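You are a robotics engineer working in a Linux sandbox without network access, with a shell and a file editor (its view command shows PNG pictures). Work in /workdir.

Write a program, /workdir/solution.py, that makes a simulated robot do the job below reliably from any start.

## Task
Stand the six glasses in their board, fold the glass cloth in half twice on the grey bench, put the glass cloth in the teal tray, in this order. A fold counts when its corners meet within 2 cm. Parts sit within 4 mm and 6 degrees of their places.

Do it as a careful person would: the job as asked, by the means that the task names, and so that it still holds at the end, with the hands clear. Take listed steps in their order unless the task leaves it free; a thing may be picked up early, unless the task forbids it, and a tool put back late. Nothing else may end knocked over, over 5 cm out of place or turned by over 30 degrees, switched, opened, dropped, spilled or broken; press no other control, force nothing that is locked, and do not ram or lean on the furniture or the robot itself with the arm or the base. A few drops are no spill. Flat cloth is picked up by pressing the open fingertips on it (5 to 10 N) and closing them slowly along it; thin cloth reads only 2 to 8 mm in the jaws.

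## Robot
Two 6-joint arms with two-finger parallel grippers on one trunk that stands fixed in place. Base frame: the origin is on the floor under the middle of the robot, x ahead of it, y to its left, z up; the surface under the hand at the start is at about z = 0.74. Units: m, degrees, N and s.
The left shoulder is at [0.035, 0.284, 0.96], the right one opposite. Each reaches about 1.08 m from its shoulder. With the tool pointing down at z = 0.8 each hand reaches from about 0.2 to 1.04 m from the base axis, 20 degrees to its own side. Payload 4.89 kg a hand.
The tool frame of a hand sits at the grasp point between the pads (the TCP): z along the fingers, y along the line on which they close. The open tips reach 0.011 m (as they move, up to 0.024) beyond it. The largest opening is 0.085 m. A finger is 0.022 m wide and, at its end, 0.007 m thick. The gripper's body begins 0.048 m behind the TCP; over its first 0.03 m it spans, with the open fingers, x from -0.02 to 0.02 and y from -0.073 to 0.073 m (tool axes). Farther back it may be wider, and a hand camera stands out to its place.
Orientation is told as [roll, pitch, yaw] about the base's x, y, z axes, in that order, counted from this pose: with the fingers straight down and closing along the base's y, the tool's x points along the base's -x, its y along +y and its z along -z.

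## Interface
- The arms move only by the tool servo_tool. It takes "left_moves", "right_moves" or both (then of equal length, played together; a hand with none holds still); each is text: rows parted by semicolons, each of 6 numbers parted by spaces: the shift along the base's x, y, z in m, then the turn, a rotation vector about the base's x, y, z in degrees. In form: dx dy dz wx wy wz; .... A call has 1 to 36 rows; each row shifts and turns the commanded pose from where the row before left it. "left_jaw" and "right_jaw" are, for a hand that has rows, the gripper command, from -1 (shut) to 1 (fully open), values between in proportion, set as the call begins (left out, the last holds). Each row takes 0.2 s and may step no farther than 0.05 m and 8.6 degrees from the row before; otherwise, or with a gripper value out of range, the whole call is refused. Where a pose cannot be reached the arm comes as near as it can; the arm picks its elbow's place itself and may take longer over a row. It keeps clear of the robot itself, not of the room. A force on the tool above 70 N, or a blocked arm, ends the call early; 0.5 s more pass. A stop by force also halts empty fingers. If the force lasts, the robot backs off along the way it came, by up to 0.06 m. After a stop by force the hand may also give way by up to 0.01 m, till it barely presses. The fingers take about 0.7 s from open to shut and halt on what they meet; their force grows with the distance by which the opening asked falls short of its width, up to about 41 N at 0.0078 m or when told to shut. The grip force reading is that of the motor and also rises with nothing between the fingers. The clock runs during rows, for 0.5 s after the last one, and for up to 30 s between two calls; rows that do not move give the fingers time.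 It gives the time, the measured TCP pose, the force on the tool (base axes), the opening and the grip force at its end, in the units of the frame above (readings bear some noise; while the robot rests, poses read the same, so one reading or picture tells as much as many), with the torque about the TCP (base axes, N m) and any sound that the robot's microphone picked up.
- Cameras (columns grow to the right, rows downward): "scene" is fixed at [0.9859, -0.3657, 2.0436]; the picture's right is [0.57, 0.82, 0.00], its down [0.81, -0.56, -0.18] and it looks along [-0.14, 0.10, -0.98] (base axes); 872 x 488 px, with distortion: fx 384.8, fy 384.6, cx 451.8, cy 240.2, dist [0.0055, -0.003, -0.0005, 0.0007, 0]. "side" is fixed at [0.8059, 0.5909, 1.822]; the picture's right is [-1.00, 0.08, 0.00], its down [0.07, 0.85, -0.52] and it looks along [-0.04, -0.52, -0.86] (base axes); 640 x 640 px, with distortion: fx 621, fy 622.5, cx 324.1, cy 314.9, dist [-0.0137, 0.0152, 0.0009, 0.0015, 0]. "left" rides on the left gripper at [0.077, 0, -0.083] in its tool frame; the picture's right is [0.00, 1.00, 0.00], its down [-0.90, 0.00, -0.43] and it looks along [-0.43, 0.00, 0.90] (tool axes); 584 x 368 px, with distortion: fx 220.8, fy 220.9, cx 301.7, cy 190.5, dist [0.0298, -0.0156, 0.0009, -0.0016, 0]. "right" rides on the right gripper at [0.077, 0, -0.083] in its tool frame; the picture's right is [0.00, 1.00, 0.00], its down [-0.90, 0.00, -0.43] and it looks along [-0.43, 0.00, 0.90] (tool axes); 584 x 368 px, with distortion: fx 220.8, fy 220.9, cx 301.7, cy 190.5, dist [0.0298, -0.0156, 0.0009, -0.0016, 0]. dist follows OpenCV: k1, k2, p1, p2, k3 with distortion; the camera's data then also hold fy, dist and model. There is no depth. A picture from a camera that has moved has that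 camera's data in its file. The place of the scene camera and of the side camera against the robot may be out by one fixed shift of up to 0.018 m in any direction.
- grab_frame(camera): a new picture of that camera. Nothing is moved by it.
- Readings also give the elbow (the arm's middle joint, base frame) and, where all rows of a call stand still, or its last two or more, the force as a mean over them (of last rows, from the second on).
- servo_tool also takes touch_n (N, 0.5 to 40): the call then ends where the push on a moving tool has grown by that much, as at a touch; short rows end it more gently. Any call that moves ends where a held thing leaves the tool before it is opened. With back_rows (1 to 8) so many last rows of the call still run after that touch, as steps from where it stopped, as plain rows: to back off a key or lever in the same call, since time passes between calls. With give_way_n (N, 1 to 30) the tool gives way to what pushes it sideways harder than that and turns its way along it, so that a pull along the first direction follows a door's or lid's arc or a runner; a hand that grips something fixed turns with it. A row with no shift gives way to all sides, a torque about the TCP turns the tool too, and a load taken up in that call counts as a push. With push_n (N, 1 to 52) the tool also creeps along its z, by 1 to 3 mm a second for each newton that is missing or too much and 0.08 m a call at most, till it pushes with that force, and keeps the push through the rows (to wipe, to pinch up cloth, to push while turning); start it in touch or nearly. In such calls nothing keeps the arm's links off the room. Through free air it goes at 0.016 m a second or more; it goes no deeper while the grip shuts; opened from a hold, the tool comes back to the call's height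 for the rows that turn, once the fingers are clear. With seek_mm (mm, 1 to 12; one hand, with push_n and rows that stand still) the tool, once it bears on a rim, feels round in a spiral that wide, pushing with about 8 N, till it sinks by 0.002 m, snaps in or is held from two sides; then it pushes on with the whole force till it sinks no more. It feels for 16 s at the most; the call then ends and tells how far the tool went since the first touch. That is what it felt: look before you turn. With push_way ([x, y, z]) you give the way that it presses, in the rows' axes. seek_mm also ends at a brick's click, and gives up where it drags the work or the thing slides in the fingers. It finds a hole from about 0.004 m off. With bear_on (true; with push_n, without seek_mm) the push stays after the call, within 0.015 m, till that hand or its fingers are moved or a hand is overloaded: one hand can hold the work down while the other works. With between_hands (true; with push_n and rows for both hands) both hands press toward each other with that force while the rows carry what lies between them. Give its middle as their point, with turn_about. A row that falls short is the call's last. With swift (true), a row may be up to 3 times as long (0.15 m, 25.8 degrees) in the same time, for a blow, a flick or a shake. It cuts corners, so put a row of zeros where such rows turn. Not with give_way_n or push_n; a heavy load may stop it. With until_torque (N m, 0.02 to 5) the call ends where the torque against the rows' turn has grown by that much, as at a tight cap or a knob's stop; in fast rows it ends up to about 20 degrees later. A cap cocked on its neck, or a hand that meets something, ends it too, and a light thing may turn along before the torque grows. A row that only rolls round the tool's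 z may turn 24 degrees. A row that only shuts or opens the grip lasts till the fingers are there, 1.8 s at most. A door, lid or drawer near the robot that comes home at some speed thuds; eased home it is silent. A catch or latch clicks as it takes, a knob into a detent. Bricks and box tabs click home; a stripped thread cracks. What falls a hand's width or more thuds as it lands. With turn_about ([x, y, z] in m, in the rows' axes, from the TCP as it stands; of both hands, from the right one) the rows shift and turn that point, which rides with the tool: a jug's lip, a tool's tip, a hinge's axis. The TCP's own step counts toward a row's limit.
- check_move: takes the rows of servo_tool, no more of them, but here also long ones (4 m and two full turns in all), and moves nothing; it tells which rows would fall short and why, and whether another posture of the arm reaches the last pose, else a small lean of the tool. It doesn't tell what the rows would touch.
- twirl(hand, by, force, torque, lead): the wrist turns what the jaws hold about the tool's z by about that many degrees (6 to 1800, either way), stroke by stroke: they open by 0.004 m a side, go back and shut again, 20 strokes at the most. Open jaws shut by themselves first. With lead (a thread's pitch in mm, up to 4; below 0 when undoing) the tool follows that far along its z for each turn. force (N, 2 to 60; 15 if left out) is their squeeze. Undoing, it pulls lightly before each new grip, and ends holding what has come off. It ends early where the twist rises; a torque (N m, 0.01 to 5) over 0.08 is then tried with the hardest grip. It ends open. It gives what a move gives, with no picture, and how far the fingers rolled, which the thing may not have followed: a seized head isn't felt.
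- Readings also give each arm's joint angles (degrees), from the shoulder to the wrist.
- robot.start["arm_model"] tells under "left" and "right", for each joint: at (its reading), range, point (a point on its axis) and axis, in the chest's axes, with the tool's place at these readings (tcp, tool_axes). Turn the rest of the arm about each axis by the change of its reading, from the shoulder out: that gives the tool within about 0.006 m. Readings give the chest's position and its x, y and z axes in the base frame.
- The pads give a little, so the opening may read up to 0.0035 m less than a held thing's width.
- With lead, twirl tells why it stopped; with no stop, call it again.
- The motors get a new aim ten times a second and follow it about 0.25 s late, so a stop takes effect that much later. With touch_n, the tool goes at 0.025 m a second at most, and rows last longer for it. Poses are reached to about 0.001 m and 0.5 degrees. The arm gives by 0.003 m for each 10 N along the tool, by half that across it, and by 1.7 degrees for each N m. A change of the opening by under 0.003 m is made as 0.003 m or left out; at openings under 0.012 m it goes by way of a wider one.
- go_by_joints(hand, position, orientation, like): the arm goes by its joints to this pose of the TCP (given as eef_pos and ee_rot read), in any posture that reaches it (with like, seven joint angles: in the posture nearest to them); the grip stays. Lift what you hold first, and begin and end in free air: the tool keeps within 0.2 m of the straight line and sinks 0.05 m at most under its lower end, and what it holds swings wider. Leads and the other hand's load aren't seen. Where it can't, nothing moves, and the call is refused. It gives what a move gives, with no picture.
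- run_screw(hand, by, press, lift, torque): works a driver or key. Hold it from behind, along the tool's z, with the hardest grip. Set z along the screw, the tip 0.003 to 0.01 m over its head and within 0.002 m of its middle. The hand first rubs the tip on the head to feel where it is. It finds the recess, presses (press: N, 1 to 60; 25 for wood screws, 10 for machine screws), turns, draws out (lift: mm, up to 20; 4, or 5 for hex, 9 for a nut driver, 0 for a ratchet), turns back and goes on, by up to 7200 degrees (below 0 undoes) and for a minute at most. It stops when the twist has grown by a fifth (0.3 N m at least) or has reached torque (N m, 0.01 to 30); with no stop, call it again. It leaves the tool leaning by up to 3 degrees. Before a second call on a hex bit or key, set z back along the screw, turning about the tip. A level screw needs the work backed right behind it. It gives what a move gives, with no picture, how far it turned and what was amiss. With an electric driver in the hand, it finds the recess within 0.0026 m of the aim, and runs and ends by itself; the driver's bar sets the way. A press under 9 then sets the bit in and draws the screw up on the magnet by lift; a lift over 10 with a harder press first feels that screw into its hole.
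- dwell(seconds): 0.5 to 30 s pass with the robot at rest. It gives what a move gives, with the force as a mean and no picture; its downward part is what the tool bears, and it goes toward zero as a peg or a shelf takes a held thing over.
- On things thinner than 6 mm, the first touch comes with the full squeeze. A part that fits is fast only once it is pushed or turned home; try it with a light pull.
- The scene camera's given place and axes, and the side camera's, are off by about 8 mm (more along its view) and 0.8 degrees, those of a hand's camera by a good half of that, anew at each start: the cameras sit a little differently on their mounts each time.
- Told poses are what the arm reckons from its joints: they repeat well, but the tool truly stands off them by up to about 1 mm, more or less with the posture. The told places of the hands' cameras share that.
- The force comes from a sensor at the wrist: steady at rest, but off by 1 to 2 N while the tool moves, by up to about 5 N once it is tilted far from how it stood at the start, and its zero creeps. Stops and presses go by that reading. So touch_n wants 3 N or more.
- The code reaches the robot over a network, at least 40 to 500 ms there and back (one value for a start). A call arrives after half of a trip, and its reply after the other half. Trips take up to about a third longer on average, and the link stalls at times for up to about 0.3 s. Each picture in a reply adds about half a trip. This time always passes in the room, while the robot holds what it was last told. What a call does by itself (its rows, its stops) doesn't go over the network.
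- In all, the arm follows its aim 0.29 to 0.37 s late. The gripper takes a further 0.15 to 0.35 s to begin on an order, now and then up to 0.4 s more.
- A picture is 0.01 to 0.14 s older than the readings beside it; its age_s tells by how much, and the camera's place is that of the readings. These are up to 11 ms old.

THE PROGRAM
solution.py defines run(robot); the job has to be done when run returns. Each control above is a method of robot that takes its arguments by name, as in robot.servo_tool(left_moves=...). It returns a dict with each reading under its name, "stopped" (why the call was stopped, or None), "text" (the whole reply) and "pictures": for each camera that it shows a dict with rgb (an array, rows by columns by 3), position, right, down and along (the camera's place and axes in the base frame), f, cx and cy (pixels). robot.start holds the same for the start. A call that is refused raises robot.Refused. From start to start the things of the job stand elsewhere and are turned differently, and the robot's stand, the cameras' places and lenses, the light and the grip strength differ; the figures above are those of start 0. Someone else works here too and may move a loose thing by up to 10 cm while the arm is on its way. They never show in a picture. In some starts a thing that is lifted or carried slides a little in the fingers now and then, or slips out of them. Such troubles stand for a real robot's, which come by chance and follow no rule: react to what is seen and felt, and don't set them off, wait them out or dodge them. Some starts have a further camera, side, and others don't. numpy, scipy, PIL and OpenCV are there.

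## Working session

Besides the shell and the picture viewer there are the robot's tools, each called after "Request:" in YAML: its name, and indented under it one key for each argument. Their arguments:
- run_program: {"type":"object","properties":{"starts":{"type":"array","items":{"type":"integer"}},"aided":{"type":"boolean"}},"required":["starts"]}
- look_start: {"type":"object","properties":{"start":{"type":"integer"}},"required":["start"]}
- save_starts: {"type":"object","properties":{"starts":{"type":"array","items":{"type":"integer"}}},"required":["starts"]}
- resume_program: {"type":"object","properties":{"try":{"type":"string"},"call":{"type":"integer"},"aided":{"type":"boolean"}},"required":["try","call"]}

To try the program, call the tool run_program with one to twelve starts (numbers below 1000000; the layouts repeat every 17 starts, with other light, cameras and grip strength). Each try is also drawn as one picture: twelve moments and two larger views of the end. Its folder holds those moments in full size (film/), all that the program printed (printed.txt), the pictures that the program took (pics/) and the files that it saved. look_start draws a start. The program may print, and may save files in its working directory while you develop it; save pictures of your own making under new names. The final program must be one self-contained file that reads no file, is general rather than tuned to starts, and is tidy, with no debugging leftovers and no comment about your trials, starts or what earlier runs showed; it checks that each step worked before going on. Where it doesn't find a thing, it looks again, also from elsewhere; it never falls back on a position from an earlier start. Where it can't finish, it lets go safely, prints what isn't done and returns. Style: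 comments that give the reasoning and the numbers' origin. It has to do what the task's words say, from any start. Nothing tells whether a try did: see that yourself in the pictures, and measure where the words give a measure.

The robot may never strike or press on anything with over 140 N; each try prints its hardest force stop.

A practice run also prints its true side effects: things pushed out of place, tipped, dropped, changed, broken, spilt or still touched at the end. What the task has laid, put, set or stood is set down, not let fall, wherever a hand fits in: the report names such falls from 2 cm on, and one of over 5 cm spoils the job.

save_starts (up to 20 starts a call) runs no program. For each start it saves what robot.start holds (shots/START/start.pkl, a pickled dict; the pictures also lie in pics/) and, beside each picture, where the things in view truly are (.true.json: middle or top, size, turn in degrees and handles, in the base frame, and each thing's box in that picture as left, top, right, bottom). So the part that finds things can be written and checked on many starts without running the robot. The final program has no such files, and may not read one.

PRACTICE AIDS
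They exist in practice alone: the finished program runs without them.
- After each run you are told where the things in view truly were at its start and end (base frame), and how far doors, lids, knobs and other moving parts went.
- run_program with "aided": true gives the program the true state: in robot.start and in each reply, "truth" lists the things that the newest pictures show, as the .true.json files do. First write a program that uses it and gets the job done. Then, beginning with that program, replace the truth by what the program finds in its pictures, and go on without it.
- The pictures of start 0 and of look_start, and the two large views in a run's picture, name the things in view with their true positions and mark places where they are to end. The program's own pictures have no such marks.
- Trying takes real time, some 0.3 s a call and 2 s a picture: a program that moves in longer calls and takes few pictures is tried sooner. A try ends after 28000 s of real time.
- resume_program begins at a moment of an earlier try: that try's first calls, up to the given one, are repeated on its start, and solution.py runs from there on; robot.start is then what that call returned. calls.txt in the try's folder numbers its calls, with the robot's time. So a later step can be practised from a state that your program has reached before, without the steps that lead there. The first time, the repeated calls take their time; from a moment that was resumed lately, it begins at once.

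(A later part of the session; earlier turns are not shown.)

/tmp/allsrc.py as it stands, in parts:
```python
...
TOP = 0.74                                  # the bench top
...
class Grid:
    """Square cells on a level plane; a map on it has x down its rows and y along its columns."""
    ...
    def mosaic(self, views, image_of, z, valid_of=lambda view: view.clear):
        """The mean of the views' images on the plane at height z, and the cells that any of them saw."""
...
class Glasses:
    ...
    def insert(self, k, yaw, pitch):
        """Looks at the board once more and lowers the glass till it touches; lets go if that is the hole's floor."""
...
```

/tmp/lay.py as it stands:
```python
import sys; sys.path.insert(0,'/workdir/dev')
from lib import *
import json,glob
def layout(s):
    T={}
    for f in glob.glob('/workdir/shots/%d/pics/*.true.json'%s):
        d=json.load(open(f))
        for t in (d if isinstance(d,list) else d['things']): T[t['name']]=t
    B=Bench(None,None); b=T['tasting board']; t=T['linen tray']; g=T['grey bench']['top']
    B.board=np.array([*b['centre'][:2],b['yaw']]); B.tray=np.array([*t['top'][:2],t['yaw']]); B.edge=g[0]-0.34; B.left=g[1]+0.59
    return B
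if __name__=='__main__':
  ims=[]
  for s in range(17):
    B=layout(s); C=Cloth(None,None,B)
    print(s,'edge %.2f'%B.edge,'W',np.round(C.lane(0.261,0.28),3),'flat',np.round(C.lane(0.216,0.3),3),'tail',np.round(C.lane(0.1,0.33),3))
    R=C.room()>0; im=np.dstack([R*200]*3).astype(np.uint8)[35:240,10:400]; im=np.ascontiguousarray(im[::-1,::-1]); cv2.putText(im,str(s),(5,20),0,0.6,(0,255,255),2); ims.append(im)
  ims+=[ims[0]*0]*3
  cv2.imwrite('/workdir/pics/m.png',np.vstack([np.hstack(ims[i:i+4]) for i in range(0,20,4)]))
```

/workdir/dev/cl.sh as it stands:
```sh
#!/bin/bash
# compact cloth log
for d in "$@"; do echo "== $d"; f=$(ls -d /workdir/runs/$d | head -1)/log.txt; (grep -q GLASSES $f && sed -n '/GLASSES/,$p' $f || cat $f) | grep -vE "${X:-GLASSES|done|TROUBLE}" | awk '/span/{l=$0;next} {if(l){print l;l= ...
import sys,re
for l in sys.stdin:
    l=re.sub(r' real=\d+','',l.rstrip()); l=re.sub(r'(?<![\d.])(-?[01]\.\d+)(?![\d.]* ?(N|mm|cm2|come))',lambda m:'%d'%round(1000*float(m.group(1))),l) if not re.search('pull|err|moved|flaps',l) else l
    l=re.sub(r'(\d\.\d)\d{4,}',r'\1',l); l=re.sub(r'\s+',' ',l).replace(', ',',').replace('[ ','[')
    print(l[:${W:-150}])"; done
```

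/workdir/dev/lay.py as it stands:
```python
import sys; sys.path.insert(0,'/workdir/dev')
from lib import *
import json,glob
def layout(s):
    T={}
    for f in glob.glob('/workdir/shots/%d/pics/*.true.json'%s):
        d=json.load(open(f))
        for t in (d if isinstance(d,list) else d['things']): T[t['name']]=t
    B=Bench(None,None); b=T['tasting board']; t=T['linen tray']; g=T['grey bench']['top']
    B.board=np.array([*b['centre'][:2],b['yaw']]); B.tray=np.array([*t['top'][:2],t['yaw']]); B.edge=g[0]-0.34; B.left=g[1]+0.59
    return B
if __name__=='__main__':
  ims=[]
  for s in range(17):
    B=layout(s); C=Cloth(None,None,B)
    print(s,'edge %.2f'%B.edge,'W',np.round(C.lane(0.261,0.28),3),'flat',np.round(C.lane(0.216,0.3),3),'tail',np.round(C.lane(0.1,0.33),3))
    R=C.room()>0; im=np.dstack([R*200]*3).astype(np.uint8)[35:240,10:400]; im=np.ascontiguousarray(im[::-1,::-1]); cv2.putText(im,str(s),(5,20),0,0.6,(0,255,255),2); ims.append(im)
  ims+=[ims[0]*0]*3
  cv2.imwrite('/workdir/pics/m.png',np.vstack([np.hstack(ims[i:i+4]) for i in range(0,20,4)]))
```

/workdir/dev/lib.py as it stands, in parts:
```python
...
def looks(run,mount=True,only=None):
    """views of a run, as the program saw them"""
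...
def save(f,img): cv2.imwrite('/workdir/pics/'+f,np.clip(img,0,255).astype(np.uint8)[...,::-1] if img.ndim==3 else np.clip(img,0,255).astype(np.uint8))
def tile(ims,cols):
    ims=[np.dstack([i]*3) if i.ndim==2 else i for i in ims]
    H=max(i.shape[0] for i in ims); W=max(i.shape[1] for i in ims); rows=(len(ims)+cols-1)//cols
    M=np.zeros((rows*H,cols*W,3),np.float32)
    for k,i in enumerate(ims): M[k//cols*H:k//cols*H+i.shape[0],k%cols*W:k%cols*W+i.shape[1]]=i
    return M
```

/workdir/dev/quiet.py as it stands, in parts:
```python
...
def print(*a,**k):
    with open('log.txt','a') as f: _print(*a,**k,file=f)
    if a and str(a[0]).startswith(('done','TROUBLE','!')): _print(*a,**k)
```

```bash
cd /workdir && cat src/20_cam.py
```

```text
# ---------------------------------------------------------------- the cameras

class View:
    """One picture of a hand's camera, with the camera's place and the picture's colours.

    Colours are told as tints, logarithms of ratios of the channels against those of the bench's grey.
    Shade does not change them: wood reads yellow above 0.6, the cloth about 0.12, a glass about -0.15,
    and the tray reads red far below 0.
    """

    def __init__(self, hand, picture, tool, opening):
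        self.hand, self.tool, self.opening = hand, tool, opening
        self.rgb = cv2.GaussianBlur(np.asarray(picture["rgb"])[..., :3].astype(np.float32), (0, 0), 0.6)
        self.focal = np.array([picture["f"], picture.get("fy", picture["f"])], float)
        self.centre = np.array([picture["cx"], picture["cy"]], float)
        self.dist = np.array(picture.get("dist", np.zeros(5)), float)
        self.told_place = np.array(picture["position"], float)
        told = np.stack([picture["right"], picture["down"], picture["along"]], 1)
        self.told_axes = Rotation.from_matrix(told).as_matrix()
        self.set_mount(np.zeros(6))

    def set_mount(self, mount):
        """Corrects the told place by a shift (m) and a turn (radians) in the camera's axes."""
        self.place = self.told_place + self.told_axes @ mount[:3]
        self.axes = self.told_axes @ Rotation.from_rotvec(mount[3:]).as_matrix()

    def develop(self, grey):
        """Works out the tints, and the pixels that tell something: not black, not the hand's own fingers."""
        balanced = self.rgb / grey
        log = np.log(balanced + 4.0)
        self.yellow = (log[..., 0] + log[..., 1]) / 2 - log[..., 2]
        self.red = log[..., 0] - log[..., 1]
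        self.light = balanced.mean(2) / np.percentile(balanced.mean(2), 75)
        self.unhidden = np.ones(self.light.shape, bool)
        self.unhidden[int(0.89 * len(self.light)):] = False         # the palm fills the lowest tenth
        self.clear = self.unhidden & (cv2.GaussianBlur(self.light, (0, 0), 1.0) > 0.2)
        for box in finger_boxes(self.opening):
            self.hide(self.tool[:3] + np.array(list(itertools.product(*box))) @ axes(self.tool).T)

    def hide(self, vertices, margin=4):
        """Takes the pixels of a convex body, and a margin round it, out of those that count."""
        body = np.zeros(self.light.shape, np.uint8)
        cv2.fillConvexPoly(body, cv2.convexHull(self.project(vertices).astype(np.int32)), 1)
        self.unhidden &= cv2.dilate(body, np.ones((2 * margin + 1,) * 2, np.uint8)) == 0
        self.clear &= self.unhidden

    def project(self, points):
        """Pixels of points; those behind the camera or far outside its field go off the picture."""
        q = (np.asarray(points, float) - self.place) @ self.axes
        depth = np.maximum(q[..., 2], 1e-6)
        x, y = np.clip(q[..., 0] / depth, -9, 9), np.clip(q[..., 1] / depth, -9, 9)
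        r2 = np.minimum(x * x + y * y, 3.0)             # the lens model holds to the picture's corners
        k1, k2, p1, p2, k3 = self.dist
        radial = 1 + r2 * (k1 + r2 * (k2 + r2 * k3))
        pixel = np.stack([x * radial + 2 * p1 * x * y + p2 * (r2 + 2 * x * x),
                          y * radial + p1 * (r2 + 2 * y * y) + 2 * p2 * x * y], -1) * self.focal + self.centre
        return np.where(q[..., 2:] > 1e-3, pixel, -1000.0)

    def shadow(self, points, z=TOP):
        """Where the lines of sight through points meet the level plane at height z."""
        ray = np.asarray(points, float) - self.place
        return self.place[:2] + ray[..., :2] * (z - self.place[2]) / np.minimum(ray[..., 2:], -1e-3)

    @staticmethod
    def sample(image, pixels):
        """Values of an image at pixels; zero off the picture."""
        pixels = np.asarray(pixels, np.float32)
        flat = pixels.reshape(-1, 2)
        count = len(flat)
        flat = np.vstack([flat, np.zeros((1024 - count % 1024, 2), np.float32)]).reshape(-1, 1024, 2)
        got = cv2.remap(np.asarray(image, np.float32), flat, None, cv2.INTER_LINEAR)
        return got.reshape((-1,) + image.shape[2:])[:count].reshape(pixels.shape[:-1] + image.shape[2:])


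class Grid:
    """Square cells on a level plane; a map on it has x down its rows and y along its columns."""

    def __init__(self, low, high, cell):
        self.low, self.cell = np.array(low, float), cell
        self.shape = tuple(np.ceil((np.array(high) - self.low) / cell).astype(int))
        self.xy = np.moveaxis(np.indices(self.shape), 0, -1) * cell + self.low

    def index(self, xy):
        return (np.asarray(xy)[..., :2] - self.low) / self.cell

    def read(self, image, xy, outside=0.0):
        where = np.moveaxis(self.index(xy), -1, 0)
        got = ndimage.map_coordinates(np.asarray(image, np.float32), where.reshape(2, -1), order=1, cval=outside)
        return got.reshape(where.shape[1:])

    def peak(self, image):
        return self.xy[np.unravel_index(np.argmax(image), self.shape)]

    def fill(self, polygon):
        mask = np.zeros(self.shape, np.uint8)
        cv2.fillPoly(mask, [np.round(self.index(polygon)[:, ::-1] * 16).astype(np.int32)], 1, shift=4)
        return mask.astype(bool)

    def depth(self, mask):
        """The distance to a mask's border: above zero inside it, below zero outside."""
        if mask.all() or not mask.any():
            return np.where(mask, 1.0, -1.0)
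        return (ndimage.distance_transform_edt(mask) - ndimage.distance_transform_edt(~mask)) * self.cell

    def mosaic(self, views, image_of, z, valid_of=lambda view: view.clear):
        """The mean of the views' images on the plane at height z, and the cells that any of them saw."""
        total, weight = np.zeros(self.shape), np.zeros(self.shape)
        points = at(self.xy, z)
        for view in views:
            pixels = view.project(points)
            # A view counts by the pixels that it spends on a cell.
            share = (view.sample(valid_of(view), pixels) > 0.99) / np.linalg.norm(points - view.place, axis=2) ** 3
            total += share * view.sample(image_of(view), pixels)
            weight += share
        return total / np.maximum(weight, 1e-9), weight > 0


class Eyes:
    """Takes the pictures, and keeps each camera's mount and the colour that it gives the bench."""

    # The middle of what the fingers leave free lies 10 degrees from the tool's axis.
    SIGHT = np.array([-math.sin(math.radians(10)), 0.0, math.cos(math.radians(10))])

    def __init__(self, arms):
        self.arms = arms
        self.mount = {h: np.zeros(6) for h in HANDS}
        self.grey = {}

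    def look(self, hand):
        picture = self.arms.robot.grab_frame(camera=hand)["pictures"][hand]
        view = View(hand, picture, self.arms.measured(hand), self.arms.width(hand))
        view.set_mount(self.mount[hand])
        if hand not in self.grey:
            # The bench fills most of what lies before the robot, so the median is its colour.
            pixels = view.project(at(Grid((0.6, -0.4), (1.05, 0.4), 0.005).xy, TOP))
            rgb = view.sample(view.rgb, pixels).reshape(-1, 3)
            rgb = rgb[rgb.mean(1) > 0.5 * np.percentile(rgb.mean(1), 90)]
            self.grey[hand] = np.median(rgb / rgb.mean(1, keepdims=True), axis=0).astype(np.float32)
        view.develop(self.grey[hand])
        return view

    def viewpoint(self, hand, target, distance, yaw, slant=(0.0, 0.0)):
        """A pose that shows a point: from straight above, or aslant and from farther where the reach asks it."""
        for farther in np.arange(0.0, 0.5, 0.05):
            p = self.arms.linkage[hand].eased(target, CAMERA + (distance + farther) * self.SIGHT, yaw,
                                              np.asarray(slant) - 10 * heading(yaw), 36)
            if p is not None:
                return p
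        return None

    def look_at(self, hand, target, distance, yaw=None, slant=(0.0, 0.0)):
        """Takes a camera over a point and looks; it keeps to the yaw, or its own, unless another shows it better."""
        wanted = self.arms.aim[hand][5] if yaw is None else yaw
        ideal = np.asarray(target) - distance * swing(slant).apply([0.0, 0.0, -1.0])
        poses = [self.viewpoint(hand, target, distance, wanted + turn, slant) for turn in range(-180, 181, 30)]
        poses = [p for p in poses if p is not None]
        if not poses:
            raise Trouble("the %s camera cannot be brought to look at %s" % (hand, np.round(target, 2)))
        per_degree = 0.0002 if yaw is None else 0.002
        best = min(poses, key=lambda p: norm(p[:3] + axes(p) @ CAMERA - ideal) + per_degree * abs(p[5] - wanted))
        self.arms.travel({hand: best}, {hand: OPEN})
        return self.look(hand)


# ---------------------------------------------------------------- fitting a body's outline to pictures

def outline_of(view, vertices):
    """Points on the outline of a convex body in a view: each as a mix of the vertices, its pixel and its normal."""
    flat = view.shadow(vertices)
    hull = cv2.convexHull(flat.astype(np.float32), returnPoints=False)[:, 0]
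    hull = np.append(hull, hull[0])
    lengths = np.concatenate([[0.0], np.cumsum(np.linalg.norm(np.diff(flat[hull], axis=0), axis=1))])
    every = 3.0 * norm(at(flat.mean(0), TOP) - view.place) / view.focal[0]      # about three pixels
    marks = np.interp(np.arange(every / 2, lengths[-1], every), lengths, np.arange(len(hull)))
    side, part = marks.astype(int), (marks % 1)[:, None]
    first, second = np.eye(len(vertices))[hull[side]], np.eye(len(vertices))[hull[side + 1]]
    mix = first * (1 - part) + second * part
    pixels = view.project(mix @ vertices)
    along = view.project((mix + 0.01 * (second - first)) @ vertices) - pixels
    along /= np.maximum(np.linalg.norm(along, axis=1, keepdims=True), 1e-9)
    return mix, pixels, np.stack([-along[:, 1], along[:, 0]], 1)


def best_shift(views, vertices, tint_of, span):
    """Tries a body all over a square of the plane; gives how well its outline fits at best, and the shift."""
    shifts = at(Grid((-span, -span), (span + 0.001, span + 0.001), 0.004).xy.reshape(-1, 2), 0.0)
    total, count = np.zeros(len(shifts)), 10.0
    for view in views:
        mix, _, normals = outline_of(view, vertices)
        pixels = view.project(mix @ vertices + shifts[:, None])
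        probes = np.stack([pixels - 2.5 * normals, pixels + 2.5 * normals])
        inner, outer = view.sample(cv2.GaussianBlur(tint_of(view), (0, 0), 1.2), probes)
        valid = view.sample(view.clear, probes).min(0) > 0.99
        total += np.sum(valid * np.clip((inner - outer) / 0.07, -1.0, 1.0), axis=1)
        count += valid.sum(1)
    best = np.argmax(total / count)
    return (total / count)[best], shifts[best]


def outline_steps(view, vertices, tint_of, reach):
    """Looks for the step in tint across the outline of a convex body, up to reach pixels to either side.

    tint_of(view) is higher on the body than round it. It gives, for the points of the outline that the view
    shows: their mix of the vertices, their outward normals, the pixels of the strongest step, and its height.
    """
    mix, pixels, normals = outline_of(view, vertices)
    along = normals[:, ::-1] * [1, -1]
    offsets = np.arange(-reach - 3, reach + 3.01, 0.5)
    probes = (pixels[:, None, None] + offsets[:, None, None] * normals[:, None, None]
              + np.array([-1.5, 0.0, 1.5])[:, None] * along[:, None, None])
    valid = view.sample(view.clear, probes).min(2) > 0.99
    # The slope of a smoothed profile, scaled so that a sharp step gives its height.
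    steps = -2.5 * math.sqrt(2 * math.pi) * ndimage.gaussian_filter1d(
        view.sample(tint_of(view), probes).mean(2), 2.5, axis=1, order=1, mode="nearest")
    valid = ndimage.minimum_filter1d(valid, 11, axis=1)
    best = np.argmax(np.where(valid, steps, -1.0)[:, 6:-6], axis=1) + 6
    rows = np.arange(len(best))
    before, here, after = (steps[rows, best + k] for k in (-1, 0, 1))
    fine = np.clip((after - before) / np.maximum(2 * (2 * here - before - after), 1e-9), -1, 1)
    shown = valid[:, len(offsets) // 2] & (np.abs(normals).sum(1) > 0.5)
    found = pixels + (offsets[best] + 0.5 * fine)[:, None] * normals
    return mix[shown], normals[shown], found[shown], here[shown]


def fit_outline(views, body, guess, spread, tint_of, least_step, reaches):
    """Moves the numbers of body(numbers) -> vertices till its outline lies on the steps in all views.

    spread is how far each number may well be off its guess. It gives the numbers and the share of the
    visible outline that lies on a step; that share is 0 if little of the outline is in view.
    """
    guess, spread = np.asarray(guess, float), np.asarray(spread, float)
    change = np.zeros(len(guess))
    for reach in reaches:
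        found = [outline_steps(view, body(guess + change * spread), tint_of, reach) for view in views]
        strong = np.concatenate([steps for _, _, _, steps in found]) > least_step

        def misses(change):
            vertices = body(guess + change * spread)
            return np.concatenate([np.sum((view.project(mix @ vertices) - pixels) * normals, axis=1)
                                   for view, (mix, normals, pixels, _) in zip(views, found)])

        if strong.sum() < 8:
            return guess, 0.0
        change = least_squares(lambda c: np.r_[misses(c)[strong], 0.5 * c], change, loss="cauchy",
                               f_scale=max(0.6, reach / 4)).x
    return guess + change * spread, float(np.mean(strong & (np.abs(misses(change)) < 1.5)))
```

```bash
cd /workdir && ls runs | tail -16 && W=170 bash dev/cl.sh 045_start30 045_start18 043_start12 | head -120
```

```text
041_start7
042_start12
043_start12
044_start12
045_start17
045_start18
045_start19
045_start20
045_start22
045_start23
045_start25
045_start26
045_start28
045_start30
045_start31
045_start33
== 045_start30
[142 t=218] found [[661,115,752],[726,56,742],[669,1,787],[541,-53,743]] open 260 top 799
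 flat? crooked 54 depth 0..0.180 width [0. 0. 0. 136 202 217 245 233 229]
 corner [648 122] [653 94] -81.0
 moved? gone 0.0 come 0.0 cm2
 pinch right 4.4 mm 8.9 N
[154 t=248] tail [[764,-222,958],[788,-190,855],[506,-104,741],[608,-75,741]] open 340 top 975
 tail [505 -103] [532 -103] 99.4 281
 moved? gone 0.0 come 0.0 cm2
 pinch left 2.7 mm 8.5 N
 span 0.442 pull 1.7
[178 t=287] taut [[551,-265,1067],[517,-174,930],[538,227,1077],[545,60,842]] open 120 top 1086
 lane y -22 free 207 depth 197 of 278 roll 0
[182 t=298] drawn [[638,-259,741],[577,-176,744],[634,225,754],[496,69,741]] open 370 top 767
[187 t=306] found [[651,-259,746],[581,-183,744],[626,202,741],[499,68,741]] open 390 top 771
 flaps [[[0.499,0.068],[0.684,-0.266]],[[0.582,-0.182],[0.63,0.197]]] [-1. 0.84] 0.383 100.6
 moved? gone 0.0 come 0.0 cm2
 pinch left 3.7 mm 9.0 N right 2.0 mm 9.0 N
 span 0.361 pull 1.6
[201 t=327] taut [[543,-219,823],[523,-199,1050],[523,208,1064],[531,171,849]] open 140 top 1083
 lane y -10 free 683 depth 304 of 304 roll 0
[205 t=338] drawn [[505,-219,742],[721,-195,747],[719,204,754],[549,213,741]] open 770 top 764
[210 t=346] found [[506,-220,742],[713,-203,743],[717,198,746],[549,213,741]] open 790 top 767
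 flat? crooked 8 depth 229..0.259 width [422 420 423 426 428 430 432 434 436]
[210 t=346] line err across/along [-4.9 4.3] [-6.6 9.3] open 0.79 top 0.767
 moved? gone 0.0 come 0.4 cm2
 pinch left 3.7 mm 8.4 N right 4.8 mm 8.6 N
[219 t=364] hung [[659,-236,808],[670,-201,763],[727,213,796],[683,195,786]] open 170 top 917
 lane y -10 free 683 depth 187 of 187 roll 30
[223 t=374] drawn gaps [-38 25 1]@[520 -234] [3 23 1]@[508 198] open 510 top 767
[228 t=382] found gaps [-38 26 1]@[520 -234] [4 23 1]@[507 198] open 520 top 764
 oversize [-1. 2. 7. 10. 13. 16. 19. 22. -29.] [19. 9. 4. 7. 10. 13. 14. 17. 19. 19. 17. 15. 10. 1. -8.]
[229 t=386] centre err along -4.2 across -25.1 open 0.52 top 0.764
 moved? gone 0.0 come 9.9 cm2
 pinch right 11.6 mm 7.3 N
[237 t=399] hung gaps [-14 10 18]@[521 -17] [62 198 1]@[524 -97] open 140 top 990
 lane y -30 free 683 depth 256 of 256 roll 30
[241 t=411] drawn gaps [31 -11 9]@[506 -95] [-14 -25 23]@[393 24] open 270 top 779
[246 t=420] partly gaps [32 -12 8]@[506 -95] [-14 -25 22]@[392 23] open 280 top 775
[255 t=431] found gaps [32 -12 8]@[506 -95] [-14 -25 22]@[392 23] open 280 top 775
!mishap the second fold is askew
[264 t=442] found gaps [32 -12 8]@[506 -95] [-14 -25 22]@[392 23] open 280 top 775
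 flat? crooked 46 depth 0..0.158 width [0. 0. 0. 0. 258 291 298 296 252]
 corner [723 -76] [698 -61] -32.1
 moved? gone 0.0 come 0.0 cm2
 pinch right 3.1 mm 8.6 N
[274 t=465] tail [[720,-290,792],[739,-75,741],[679,-28,741],[717,-232,809]] open 170 top 977
 tail [680 -85] [688 -133 ] 44.5 146
 [277] ['left hand out of reach,approached as far as the arm can: row 11 (row 11: the arm would meet the other arm; short by 15 m and 5.0 degrees']
 moved? gone 0.0 come 85.1 cm2
 [279] ['left hand out of reach,approached as far as the arm can: row 1 (row 1: the arm would meet the other arm; short by 9 m and 1000 degrees)']
 [280] ['left hand out of reach,approached as far as the arm can: row 1 (row 1: the arm would meet the other arm; short by 6 m and 0 degrees)']
 [281] ["left hand out of reach,approached as far as the arm can: row 1 (row 1: the arm would meet the robot's body; short by 0 m and 0 degrees)"]
 pinch left 0.0 mm 0.4 N
 [286] ['left hand out of reach,approached as far as the arm can: row 1 (row 1: the arm would meet the other arm; short by 7 m and 0 degrees)']
 pinch left 0.0 mm 0.1 N
 [293] ['left hand out of reach,approached as far as the arm can: row 3 (row 3: the arm would meet the other arm; short by 11 m and 0 degrees)']
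 pinch left 2.0 mm 7.6 N
 [297] ['left hand out of reach,approached as far as the arm can: row 4 (row 4: the arm would meet the other arm; short by 18 m and 0 degrees)']
 span 0.348 pull 1.8
[311 t=515] taut [[668,-214,854],[811,-223,742],[720,-38,752],[736,-229,860]] open 150 top 1038
!mishap the hands do not hold the corners that they should
 [312] ['right hand out of reach,approached as far as the arm can: row 9 (row 9: joint 3 at its end (1 is at the shoulder); short by 23 m and 0']
 [314] ['left hand out of reach,approached as far as the arm can: row 1 (row 1: the arm would meet the other arm; short by 5 m and 0 degrees)','right hand out of reach,ap
== 045_start18
rectangle 850
rectangle 900
calibrated right [742 -470 1263 -1 2 3 2 12 4] 799
calibrated left [834 23 84.9576 0 0 0 -8 2 -10 ] 912
None 440 57.5
== 043_start12
[10 t=196] found [[637,-41,750],[723,-73,742],[672,-156,782],[527,-256,744]] open 270 top 801
 flat? crooked 51 depth 0..0.195 width [0. 0. 96 164 174 212 254 260 256]
 corner [526 -259 ] [551 -246] 26.9
 pinch [('right',2,np.float64(7.8))]
[20 t=221] tail [[534,-200,741],[457,-152,743],[826,-289,741],[781,-357,946]] open 350 top 970
 tail [457 -153] [477 -169] 101.6 366
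 pinch [('left',2,np.float64(8.0))]
 span 0.509 pull 2.2
[43 t=262] taut [[525,5,865],[558,173,1043],[560,-176,868],[537,-353,1046]] open 170 top 1085
 lane y -86 free 384 depth 278 of 278
[47 t=273] drawn [[513,6,741],[734,171,741],[523,-184,743],[711,-353,741]] open 560 top 772
[52 t=281] found [[507,14,741],[747,161,741],[526,-182,743],[738,-324,759]] open 580 top 767
 flaps [[[0.507,0.018],[0.747,-0.332]],[[0.525,-0.182],[0.731,0.172]]] [0.87 0.32] 0.424 98.5
 pinch [('left',2,np.float64(7.9)),('right',3,np.float64(6.7))]
 span 0.389 pull 3.2
[64 t=308] taut [[541,142,1067],[550,122,804],[556,-304,834],[532,-287,1092]] open 100 top 1101
 lane y -82 free 684 depth 304 of 304
[68 t=319] drawn [[746,127,745],[488,117,741],[512,-315,741],[736,-296,771]] open 850 top 780
[73 t=327] found [[761,127,756],[488,117,741],[512,-315,741],[799,-294,753]] open 960 top 760
[82 t=336] found [[761,127,756],[488,117,741],[512,-315,741],[799,-294,753]] open 960 top 760
[91 t=346] found [[761,127,756],[488,117,741],[512,-315,741],[799,-294,753]] open 960 top 760
 flat? crooked 5 depth 285..0.306 width [430 432 432 432 434 435 436 436 438]
 pinch [('left',2,np.float64(7.7)),('right',5,np.float64(8.6))]
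 lane y -30 free 368 depth 197 of 197
[101 t=374] drawn gaps [-2 -8 1]@[514 190 ] [16 -12 1]@[509 -241] open 480 top 761
[106 t=382] found gaps [-2 -8 1]@[514 190 ] [15 -12 1]@[508 -240 ] open 500 top 756
 oversize [8. 13. 13. 13. 13. 14. 16. 14. 16.] [7. 8. 8. 8. 7. 8. 8. 7. 7. 7. 7. 6. 5. 7. 2.]
 pinch [('right',2,np.float64(8.8))]
 lane y -30 free 684 depth 266 of 266
[117 t=410] drawn [[437,87,748],[511,-86,748],[509,-82,750],[426,-48,757]] open 310 top 777
 [119] ['right hand out of reach,approached as far as the arm can: row 5 (row 5: joint 3 at its end (1 is at the shoulder); short by 9 m and 0']
[122 t=419] found [[437,86,748],[511,-86,748],[509,-82,750],[426,-48,757]] open 310 top 777
[131 t=432] found [[437,86,748],[511,-86,748],[509,-82,750],[426,-48,757]] open 310 top 777
[140 t=445] found [[437,86,748],[511,-86,748],[509,-82,750],[426,-48,757]] open 310 top 777
!mishap the second fold is askew
```

```bash
cd /workdir && python3 dev/lay.py; cat src/40_glasses.py | sed -n 1,140p
```

```text
0 edge 0.49 W [0.05  0.288] flat [0.006 0.288] tail [-0.094  0.684]
1 edge 0.44 W [0.006 0.322] flat [-0.03   0.322] tail [0.27  0.686]
2 edge 0.44 W [0.19  0.278] flat [0.146 0.278] tail [0.03  0.686]
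3 edge 0.54 W [0.066 0.334] flat [0.066 0.686] tail [-0.022  0.686]
4 edge 0.54 W [0.022 0.218] flat [-0.03   0.686] tail [-0.03   0.686]
5 edge 0.49 W [-0.018  0.3  ] flat [-0.026  0.684] tail [-0.03   0.684]
6 edge 0.44 W [0.082 0.282] flat [0.038 0.282] tail [-0.03   0.686]
7 edge 0.44 W [0.094 0.322] flat [0.05  0.326] tail [-0.03   0.686]
8 edge 0.59 W [0.13  0.416] flat [0.086 0.416] tail [-0.03   0.684]
9 edge 0.49 W [-0.006  0.356] flat [-0.03   0.356] tail [-0.042  0.684]
10 edge 0.44 W [-0.03  0.33] flat [-0.03  0.33] tail [-0.138  0.686]
11 edge 0.54 W [0.094 0.266] flat [0.05  0.266] tail [-0.03   0.686]
12 edge 0.44 W [-0.066  0.346] flat [-0.066  0.686] tail [-0.03   0.686]
13 edge 0.44 W [-0.034  0.238] flat [0.006 0.686] tail [-0.03   0.686]
14 edge 0.49 W [0.006 0.284] flat [-0.058  0.296] tail [-0.15   0.684]
15 edge 0.59 W [0.214 0.344] flat [0.17  0.344] tail [0.054 0.684]
16 edge 0.54 W [-0.01   0.274] flat [-0.03   0.274] tail [0.282 0.686]


# ---------------------------------------------------------------- the glasses

GRASP_OPENING = 0.066       # 10 mm to spare on each side of a rim
RELEASE_OPENING = 0.052     # frees a glass and still fits between its neighbours in the board
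FALLEN_OPENING = 0.06
SEAT = TOP + BOARD[2] - HOLE_DEPTH
# A glass travels round the other glasses instead of over them, so that a slip is a short fall. This
# height still passes over the board if the glass has slid down to the ends of the pads.
CARRY = TOP + 0.046
PITCHES = (0, -8, -16, 16, 24, 32, 40, 46, 50)      # upright if it can be; far holes need the fingers swung outward
LYING = 90 - math.degrees(math.atan2(RIM_RADIUS - FOOT_RADIUS, GLASS_HEIGHT))     # the lean of a fallen glass


def hand_points(opening):
    """The hand as points in the tool's axes: the fingers, the body and the camera."""
    boxes = finger_boxes(opening) + [((-0.02, 0.02), (-0.073, 0.073), (-0.078, -0.048)),
                                     ((-0.04, 0.04), (-0.06, 0.06), (-0.13, -0.078)),
                                     ((0.052, 0.102), (-0.025, 0.025), (-0.11, -0.063))]
    points = []
    for box in boxes:
        step = 0.006 if box[2][1] > 0 else 0.014
        points += itertools.product(*[np.linspace(a, b, math.ceil((b - a) / step) + 1) for a, b in box])
    return np.array(points)


def clearance(p, points, obstacles):
    """Least distance between the hand at a pose and things the size of a glass (x, y, height)."""
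    obstacles = np.reshape(obstacles, (-1, 3))
    obstacles = obstacles[np.linalg.norm(obstacles[:, :2] - p[:2], axis=1) < 0.2]
    world = p[:3] + points @ axes(p).T
    aside = np.linalg.norm(world[:, None, :2] - obstacles[:, :2], axis=2) - RIM_RADIUS
    return float(np.maximum(aside, world[:, None, 2] - obstacles[:, 2]).min(initial=1.0))


def holding(xy, foot, yaw, pitch):
    """The pose that holds an upright glass: its rim 4 mm behind the TCP leaves 26 mm of pad below the rim.

    The hand may be pitched about the line on which the jaws close; above zero the camera is uppermost.
    It then holds the rim nearer the tips, which keeps the fingers' links above the neighbouring glasses.
    """
    rim = (0.0, 0.0, -0.004 + 0.012 * abs(math.sin(math.radians(pitch))))
    return placed(at(xy, foot + GLASS_HEIGHT), rim, yaw, -pitch * heading(yaw))


class Glasses:
    """Stands the glasses in the board with the left hand, on whose side they are."""

    hand = "left"

    def __init__(self, arms, eyes, bench):
        self.arms, self.eyes, self.bench = arms, eyes, bench
        self.linkage = arms.linkage[self.hand]
        self.loose, self.strays, self.filled, self.heap = [], [], set(), None
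        self.misses, self.drawn = [], 0.0

    def stand_all(self):
        """Works on while all goes as planned; after any surprise, and at the end, it looks at everything anew."""
        for round_ in range(16):
            self.take_stock(round_)
            if len(self.filled) == 6:
                return
            if self.draw_board_near():
                continue
            plan = self.plan()
            if plan is None and self.strays:
                self.right_glass(self.strays[round_ % len(self.strays)])
            while plan is not None and self.stand_one(*plan):
                plan = self.plan()
        raise Trouble("only %d of the six glasses stand in the board" % len(self.filled))

    def take_stock(self, round_):
        """Finds the board, the glasses in it, those on the bench, and those that are neither (strays)."""
        bench, grid = self.bench, self.bench.grid
        for aside in np.roll((0.28, 0.18, 0.38), -round_):
            views = bench.overview([self.hand], aside)
            if bench.find_board(views):
                break
        else:
            raise Trouble("the board was not found")
        covered = self.read_board(self.eyes.look_at(self.hand, at(bench.board, SEAT + 0.03), 0.25))
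        self.heap = largest_patch(bench.cloth_map(views, grid, TOP + 0.015)[0] > 0.5)
        on_board = grid.depth(grid.fill(rectangle(bench.board, BOARD)))
        self.loose, self.strays = [], []
        for view in views:
            self.hide_seated(view)
        found = [(*fit_rim(views, spot, span=0.024), spot) for spot in bench.glass_spots(views)]
        for xy, share, spot in sorted(found, key=lambda f: -f[1]):
            print("  spot", xy, "%.2f" % share, end="")  # DEV
            known = [holes_of(bench.board)[k] for k in self.filled] + self.loose + self.strays
            if len(known) < 6 and share > 0.2 and all(norm(xy - other) > 0.04 for other in known):
                standing = share > 0.55 and grid.read(on_board, xy) < -FOOT_RADIUS and not self.doubted(xy)
                (self.loose if standing else self.strays).append(xy if standing else spot)
        if len(self.filled) + len(self.loose) < 6 and covered is not None:
            self.strays.append(covered)
        print("\n  stock", self.filled, len(self.loose), self.strays)  # DEV

    def read_board(self, view):
        """Tells from above which holes are filled; gives a place where something else covers the wood, or None."""
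        bench, grid = self.bench, self.bench.grid
        bench.board = fit_board([view], bench.board)[0]
        on_board = grid.depth(grid.fill(rectangle(bench.board, BOARD))) > 0.006
        wood = np.percentile(grid.mosaic([view], wooden, TOP + BOARD[2])[0][on_board], 90)
        self.filled = set()
        for k, hole in enumerate(holes_of(bench.board)):
            # A glass's thick foot takes all the tint out of the wood under it; a sheen takes half at the most.
            foot = np.percentile(view.sample(view.yellow, view.project(at(hole + circle(0.006), SEAT + 0.012))), 30)
            xy, share = fit_rim([view], hole, SEAT)
            print("  hole %d %.2f %.2f %.1f" % (k, foot / wood, share, 1000 * norm(xy - hole)), end="")  # DEV
            if share > max(0.3, 1.1 * foot / wood) and norm(xy - hole) < 0.006:
                self.filled.add(k)
        self.hide_seated(view)
        place, share = fit_board([view], bench.board, (4, 3))
        if share > 0.6:
            bench.board = place
        tint, seen = grid.mosaic([view], wooden, TOP + BOARD[2])
        covered = ndimage.gaussian_filter(1.0 * (tint < 0.4 * wood) * on_board * seen, 2.0)
        print("  covered %.2f share %.2f" % (covered.max(), share))  # DEV
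        return grid.peak(covered) if covered.max() > 0.4 else None

    def hide_seated(self, view):
        for k in self.filled:
            view.hide(glass_vertices(at(holes_of(self.bench.board)[k], SEAT + GLASS_HEIGHT / 2)), 2)

    def doubted(self, xy, times=2):
        """True where close looks have failed so many times to find what was expected."""
        return sum(norm(xy - place) < 0.03 for place in self.misses) >= times

    def empty_holes(self):
        """The numbers of the empty holes in the order to fill them.

        The far and the middle ones come first, as the hand is least free there. But a hole may only be
        left till later if the hand still fits between the glasses that will then stand round it.
        """
        holes = holes_of(self.bench.board)
        waiting = sorted(set(range(6)) - self.filled,
                         key=lambda k: norm(holes[k] - self.linkage.base[:2]) - 0.3 * norm(holes[k] - self.bench.board[:2]))

        def can_wait(k):
```

View /workdir/pics/m.png

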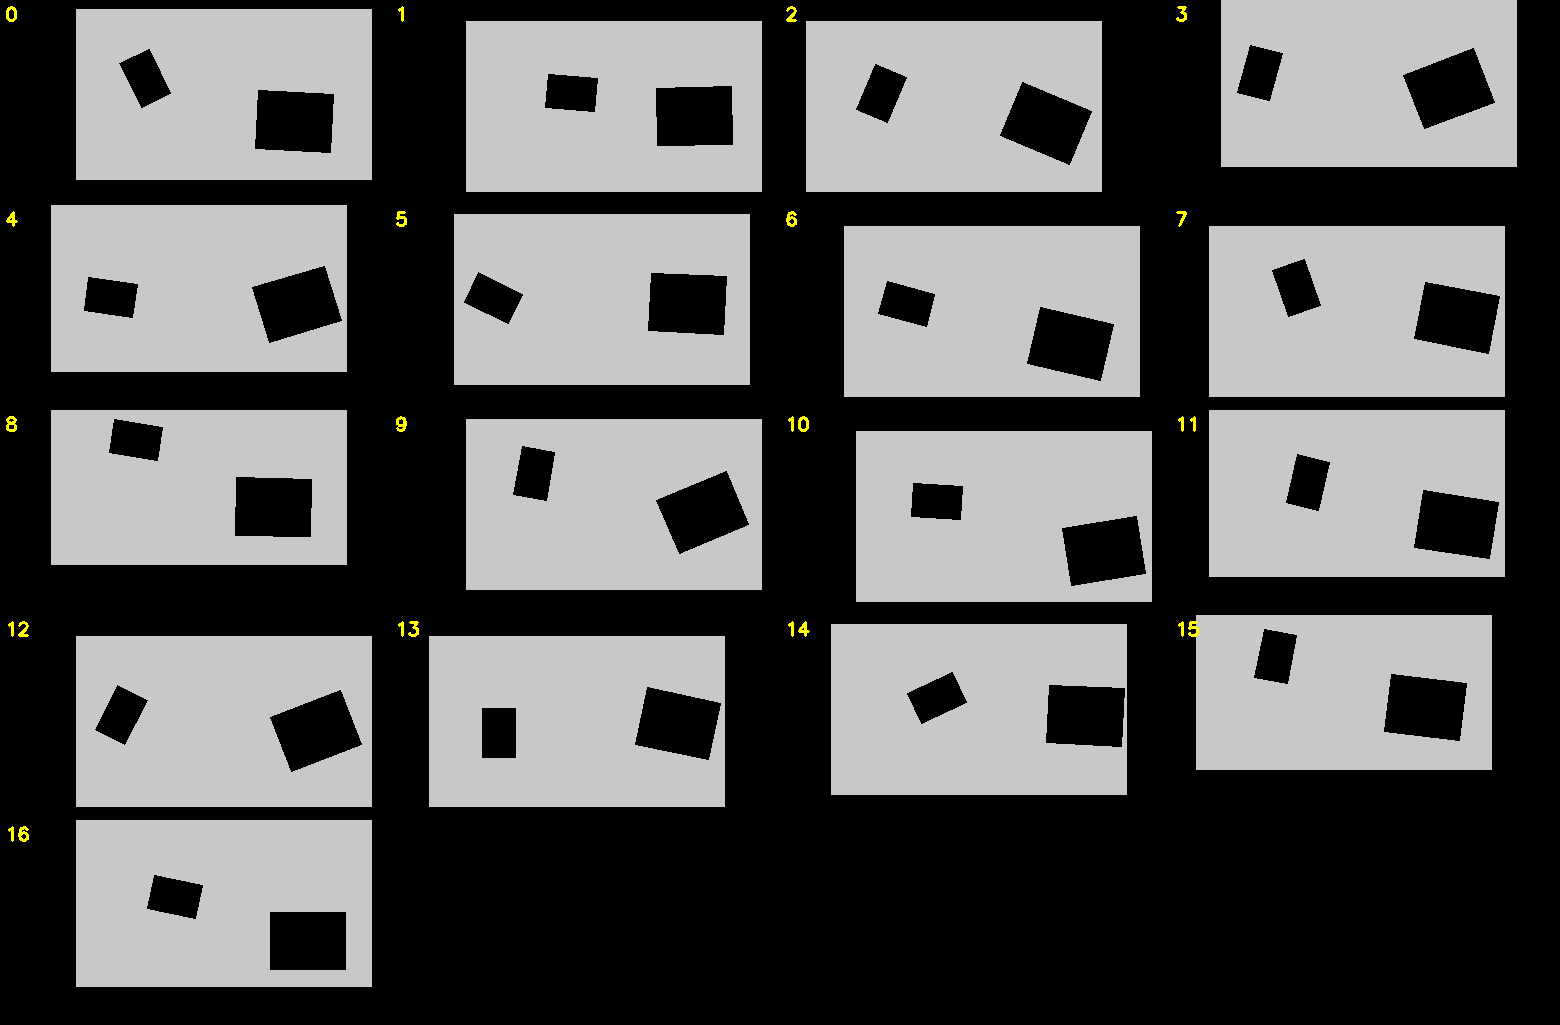

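```bash
cd /workdir && cat dev/mt.py; python3 - <<'E'
import sys; sys.path.insert(0,'dev')
from lib import *
V=looks('043_start12')
print([(v.n,v.hand,os.path.basename(v.file)[:3]) for v in V])
V={v.n:v for v in V}
g=Grid((0.42,-0.4),(0.86,0.22),0.0007)
ims=[]
for ns in ((90,91),(105,106)):
    vs=[V[n] for n in ns]
    im=np.dstack([g.mosaic(vs,lambda v:v.rgb[...,k],TOP+0.003,lambda v:v.unhidden)[0] for k in range(3)])
    ims.append(im[::-1,::-1])
save('f.png',tile(ims,2))
E
```

```text
#!/usr/bin/env python3
"""montage: mt.py run name... (scene pics are cropped to the bench)"""
import sys,glob,cv2,numpy as np
run=sys.argv[1]; ims=[]
for n in sys.argv[2:]:
    r=run
    if ':' in n: r,n=n.split(':')
    f=sorted(glob.glob('/workdir/runs/%s*/pics/%s*.png'%(r,n)))[0]; im=cv2.imread(f)
    if 'scene' in f: im=im[40:440,150:785]
    im=cv2.resize(im,(500,315),interpolation=cv2.INTER_AREA); cv2.putText(im,f.split('/')[-3][:11]+' '+f.split('/')[-1][:-4],(4,14),0,0.45,(0,255,255),1); ims.append(im)
while len(ims)%3: ims.append(ims[0]*0)
cv2.imwrite('/workdir/pics/m.png',np.vstack([np.hstack(ims[i:i+3]) for i in range(0,len(ims),3)]))
[(3, 'left', '144'), (4, 'right', '145'), (6, 'left', '147'), (7, 'right', '148'), (10, 'right', '152'), (22, 'left', '165'), (51, 'left', '196'), (52, 'right', '197'), (72, 'left', '219'), (73, 'right', '220'), (75, 'left', '222'), (76, 'right', '223'), (78, 'left', '225'), (79, 'right', '226'), (81, 'left', '228'), (82, 'right', '230'), (84, 'left', '232'), (85, 'right', '233'), (87, 'left', '235'), (88, 'right', '236'), (90, 'left', '238'), (91, 'right', '239'), (105, 'left', '255'), (106, 'right', '256'), (122, 'right', '273'), (124, 'left', '275'), (125, 'right', '276'), (127, 'left', '278'), (128, 'right', '279'), (131, 'right', '282'), (133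, 'left', '285'), (134, 'right', '286'), (136, 'left', '288'), (137, 'right', '289'), (140, 'right', '292')]
```

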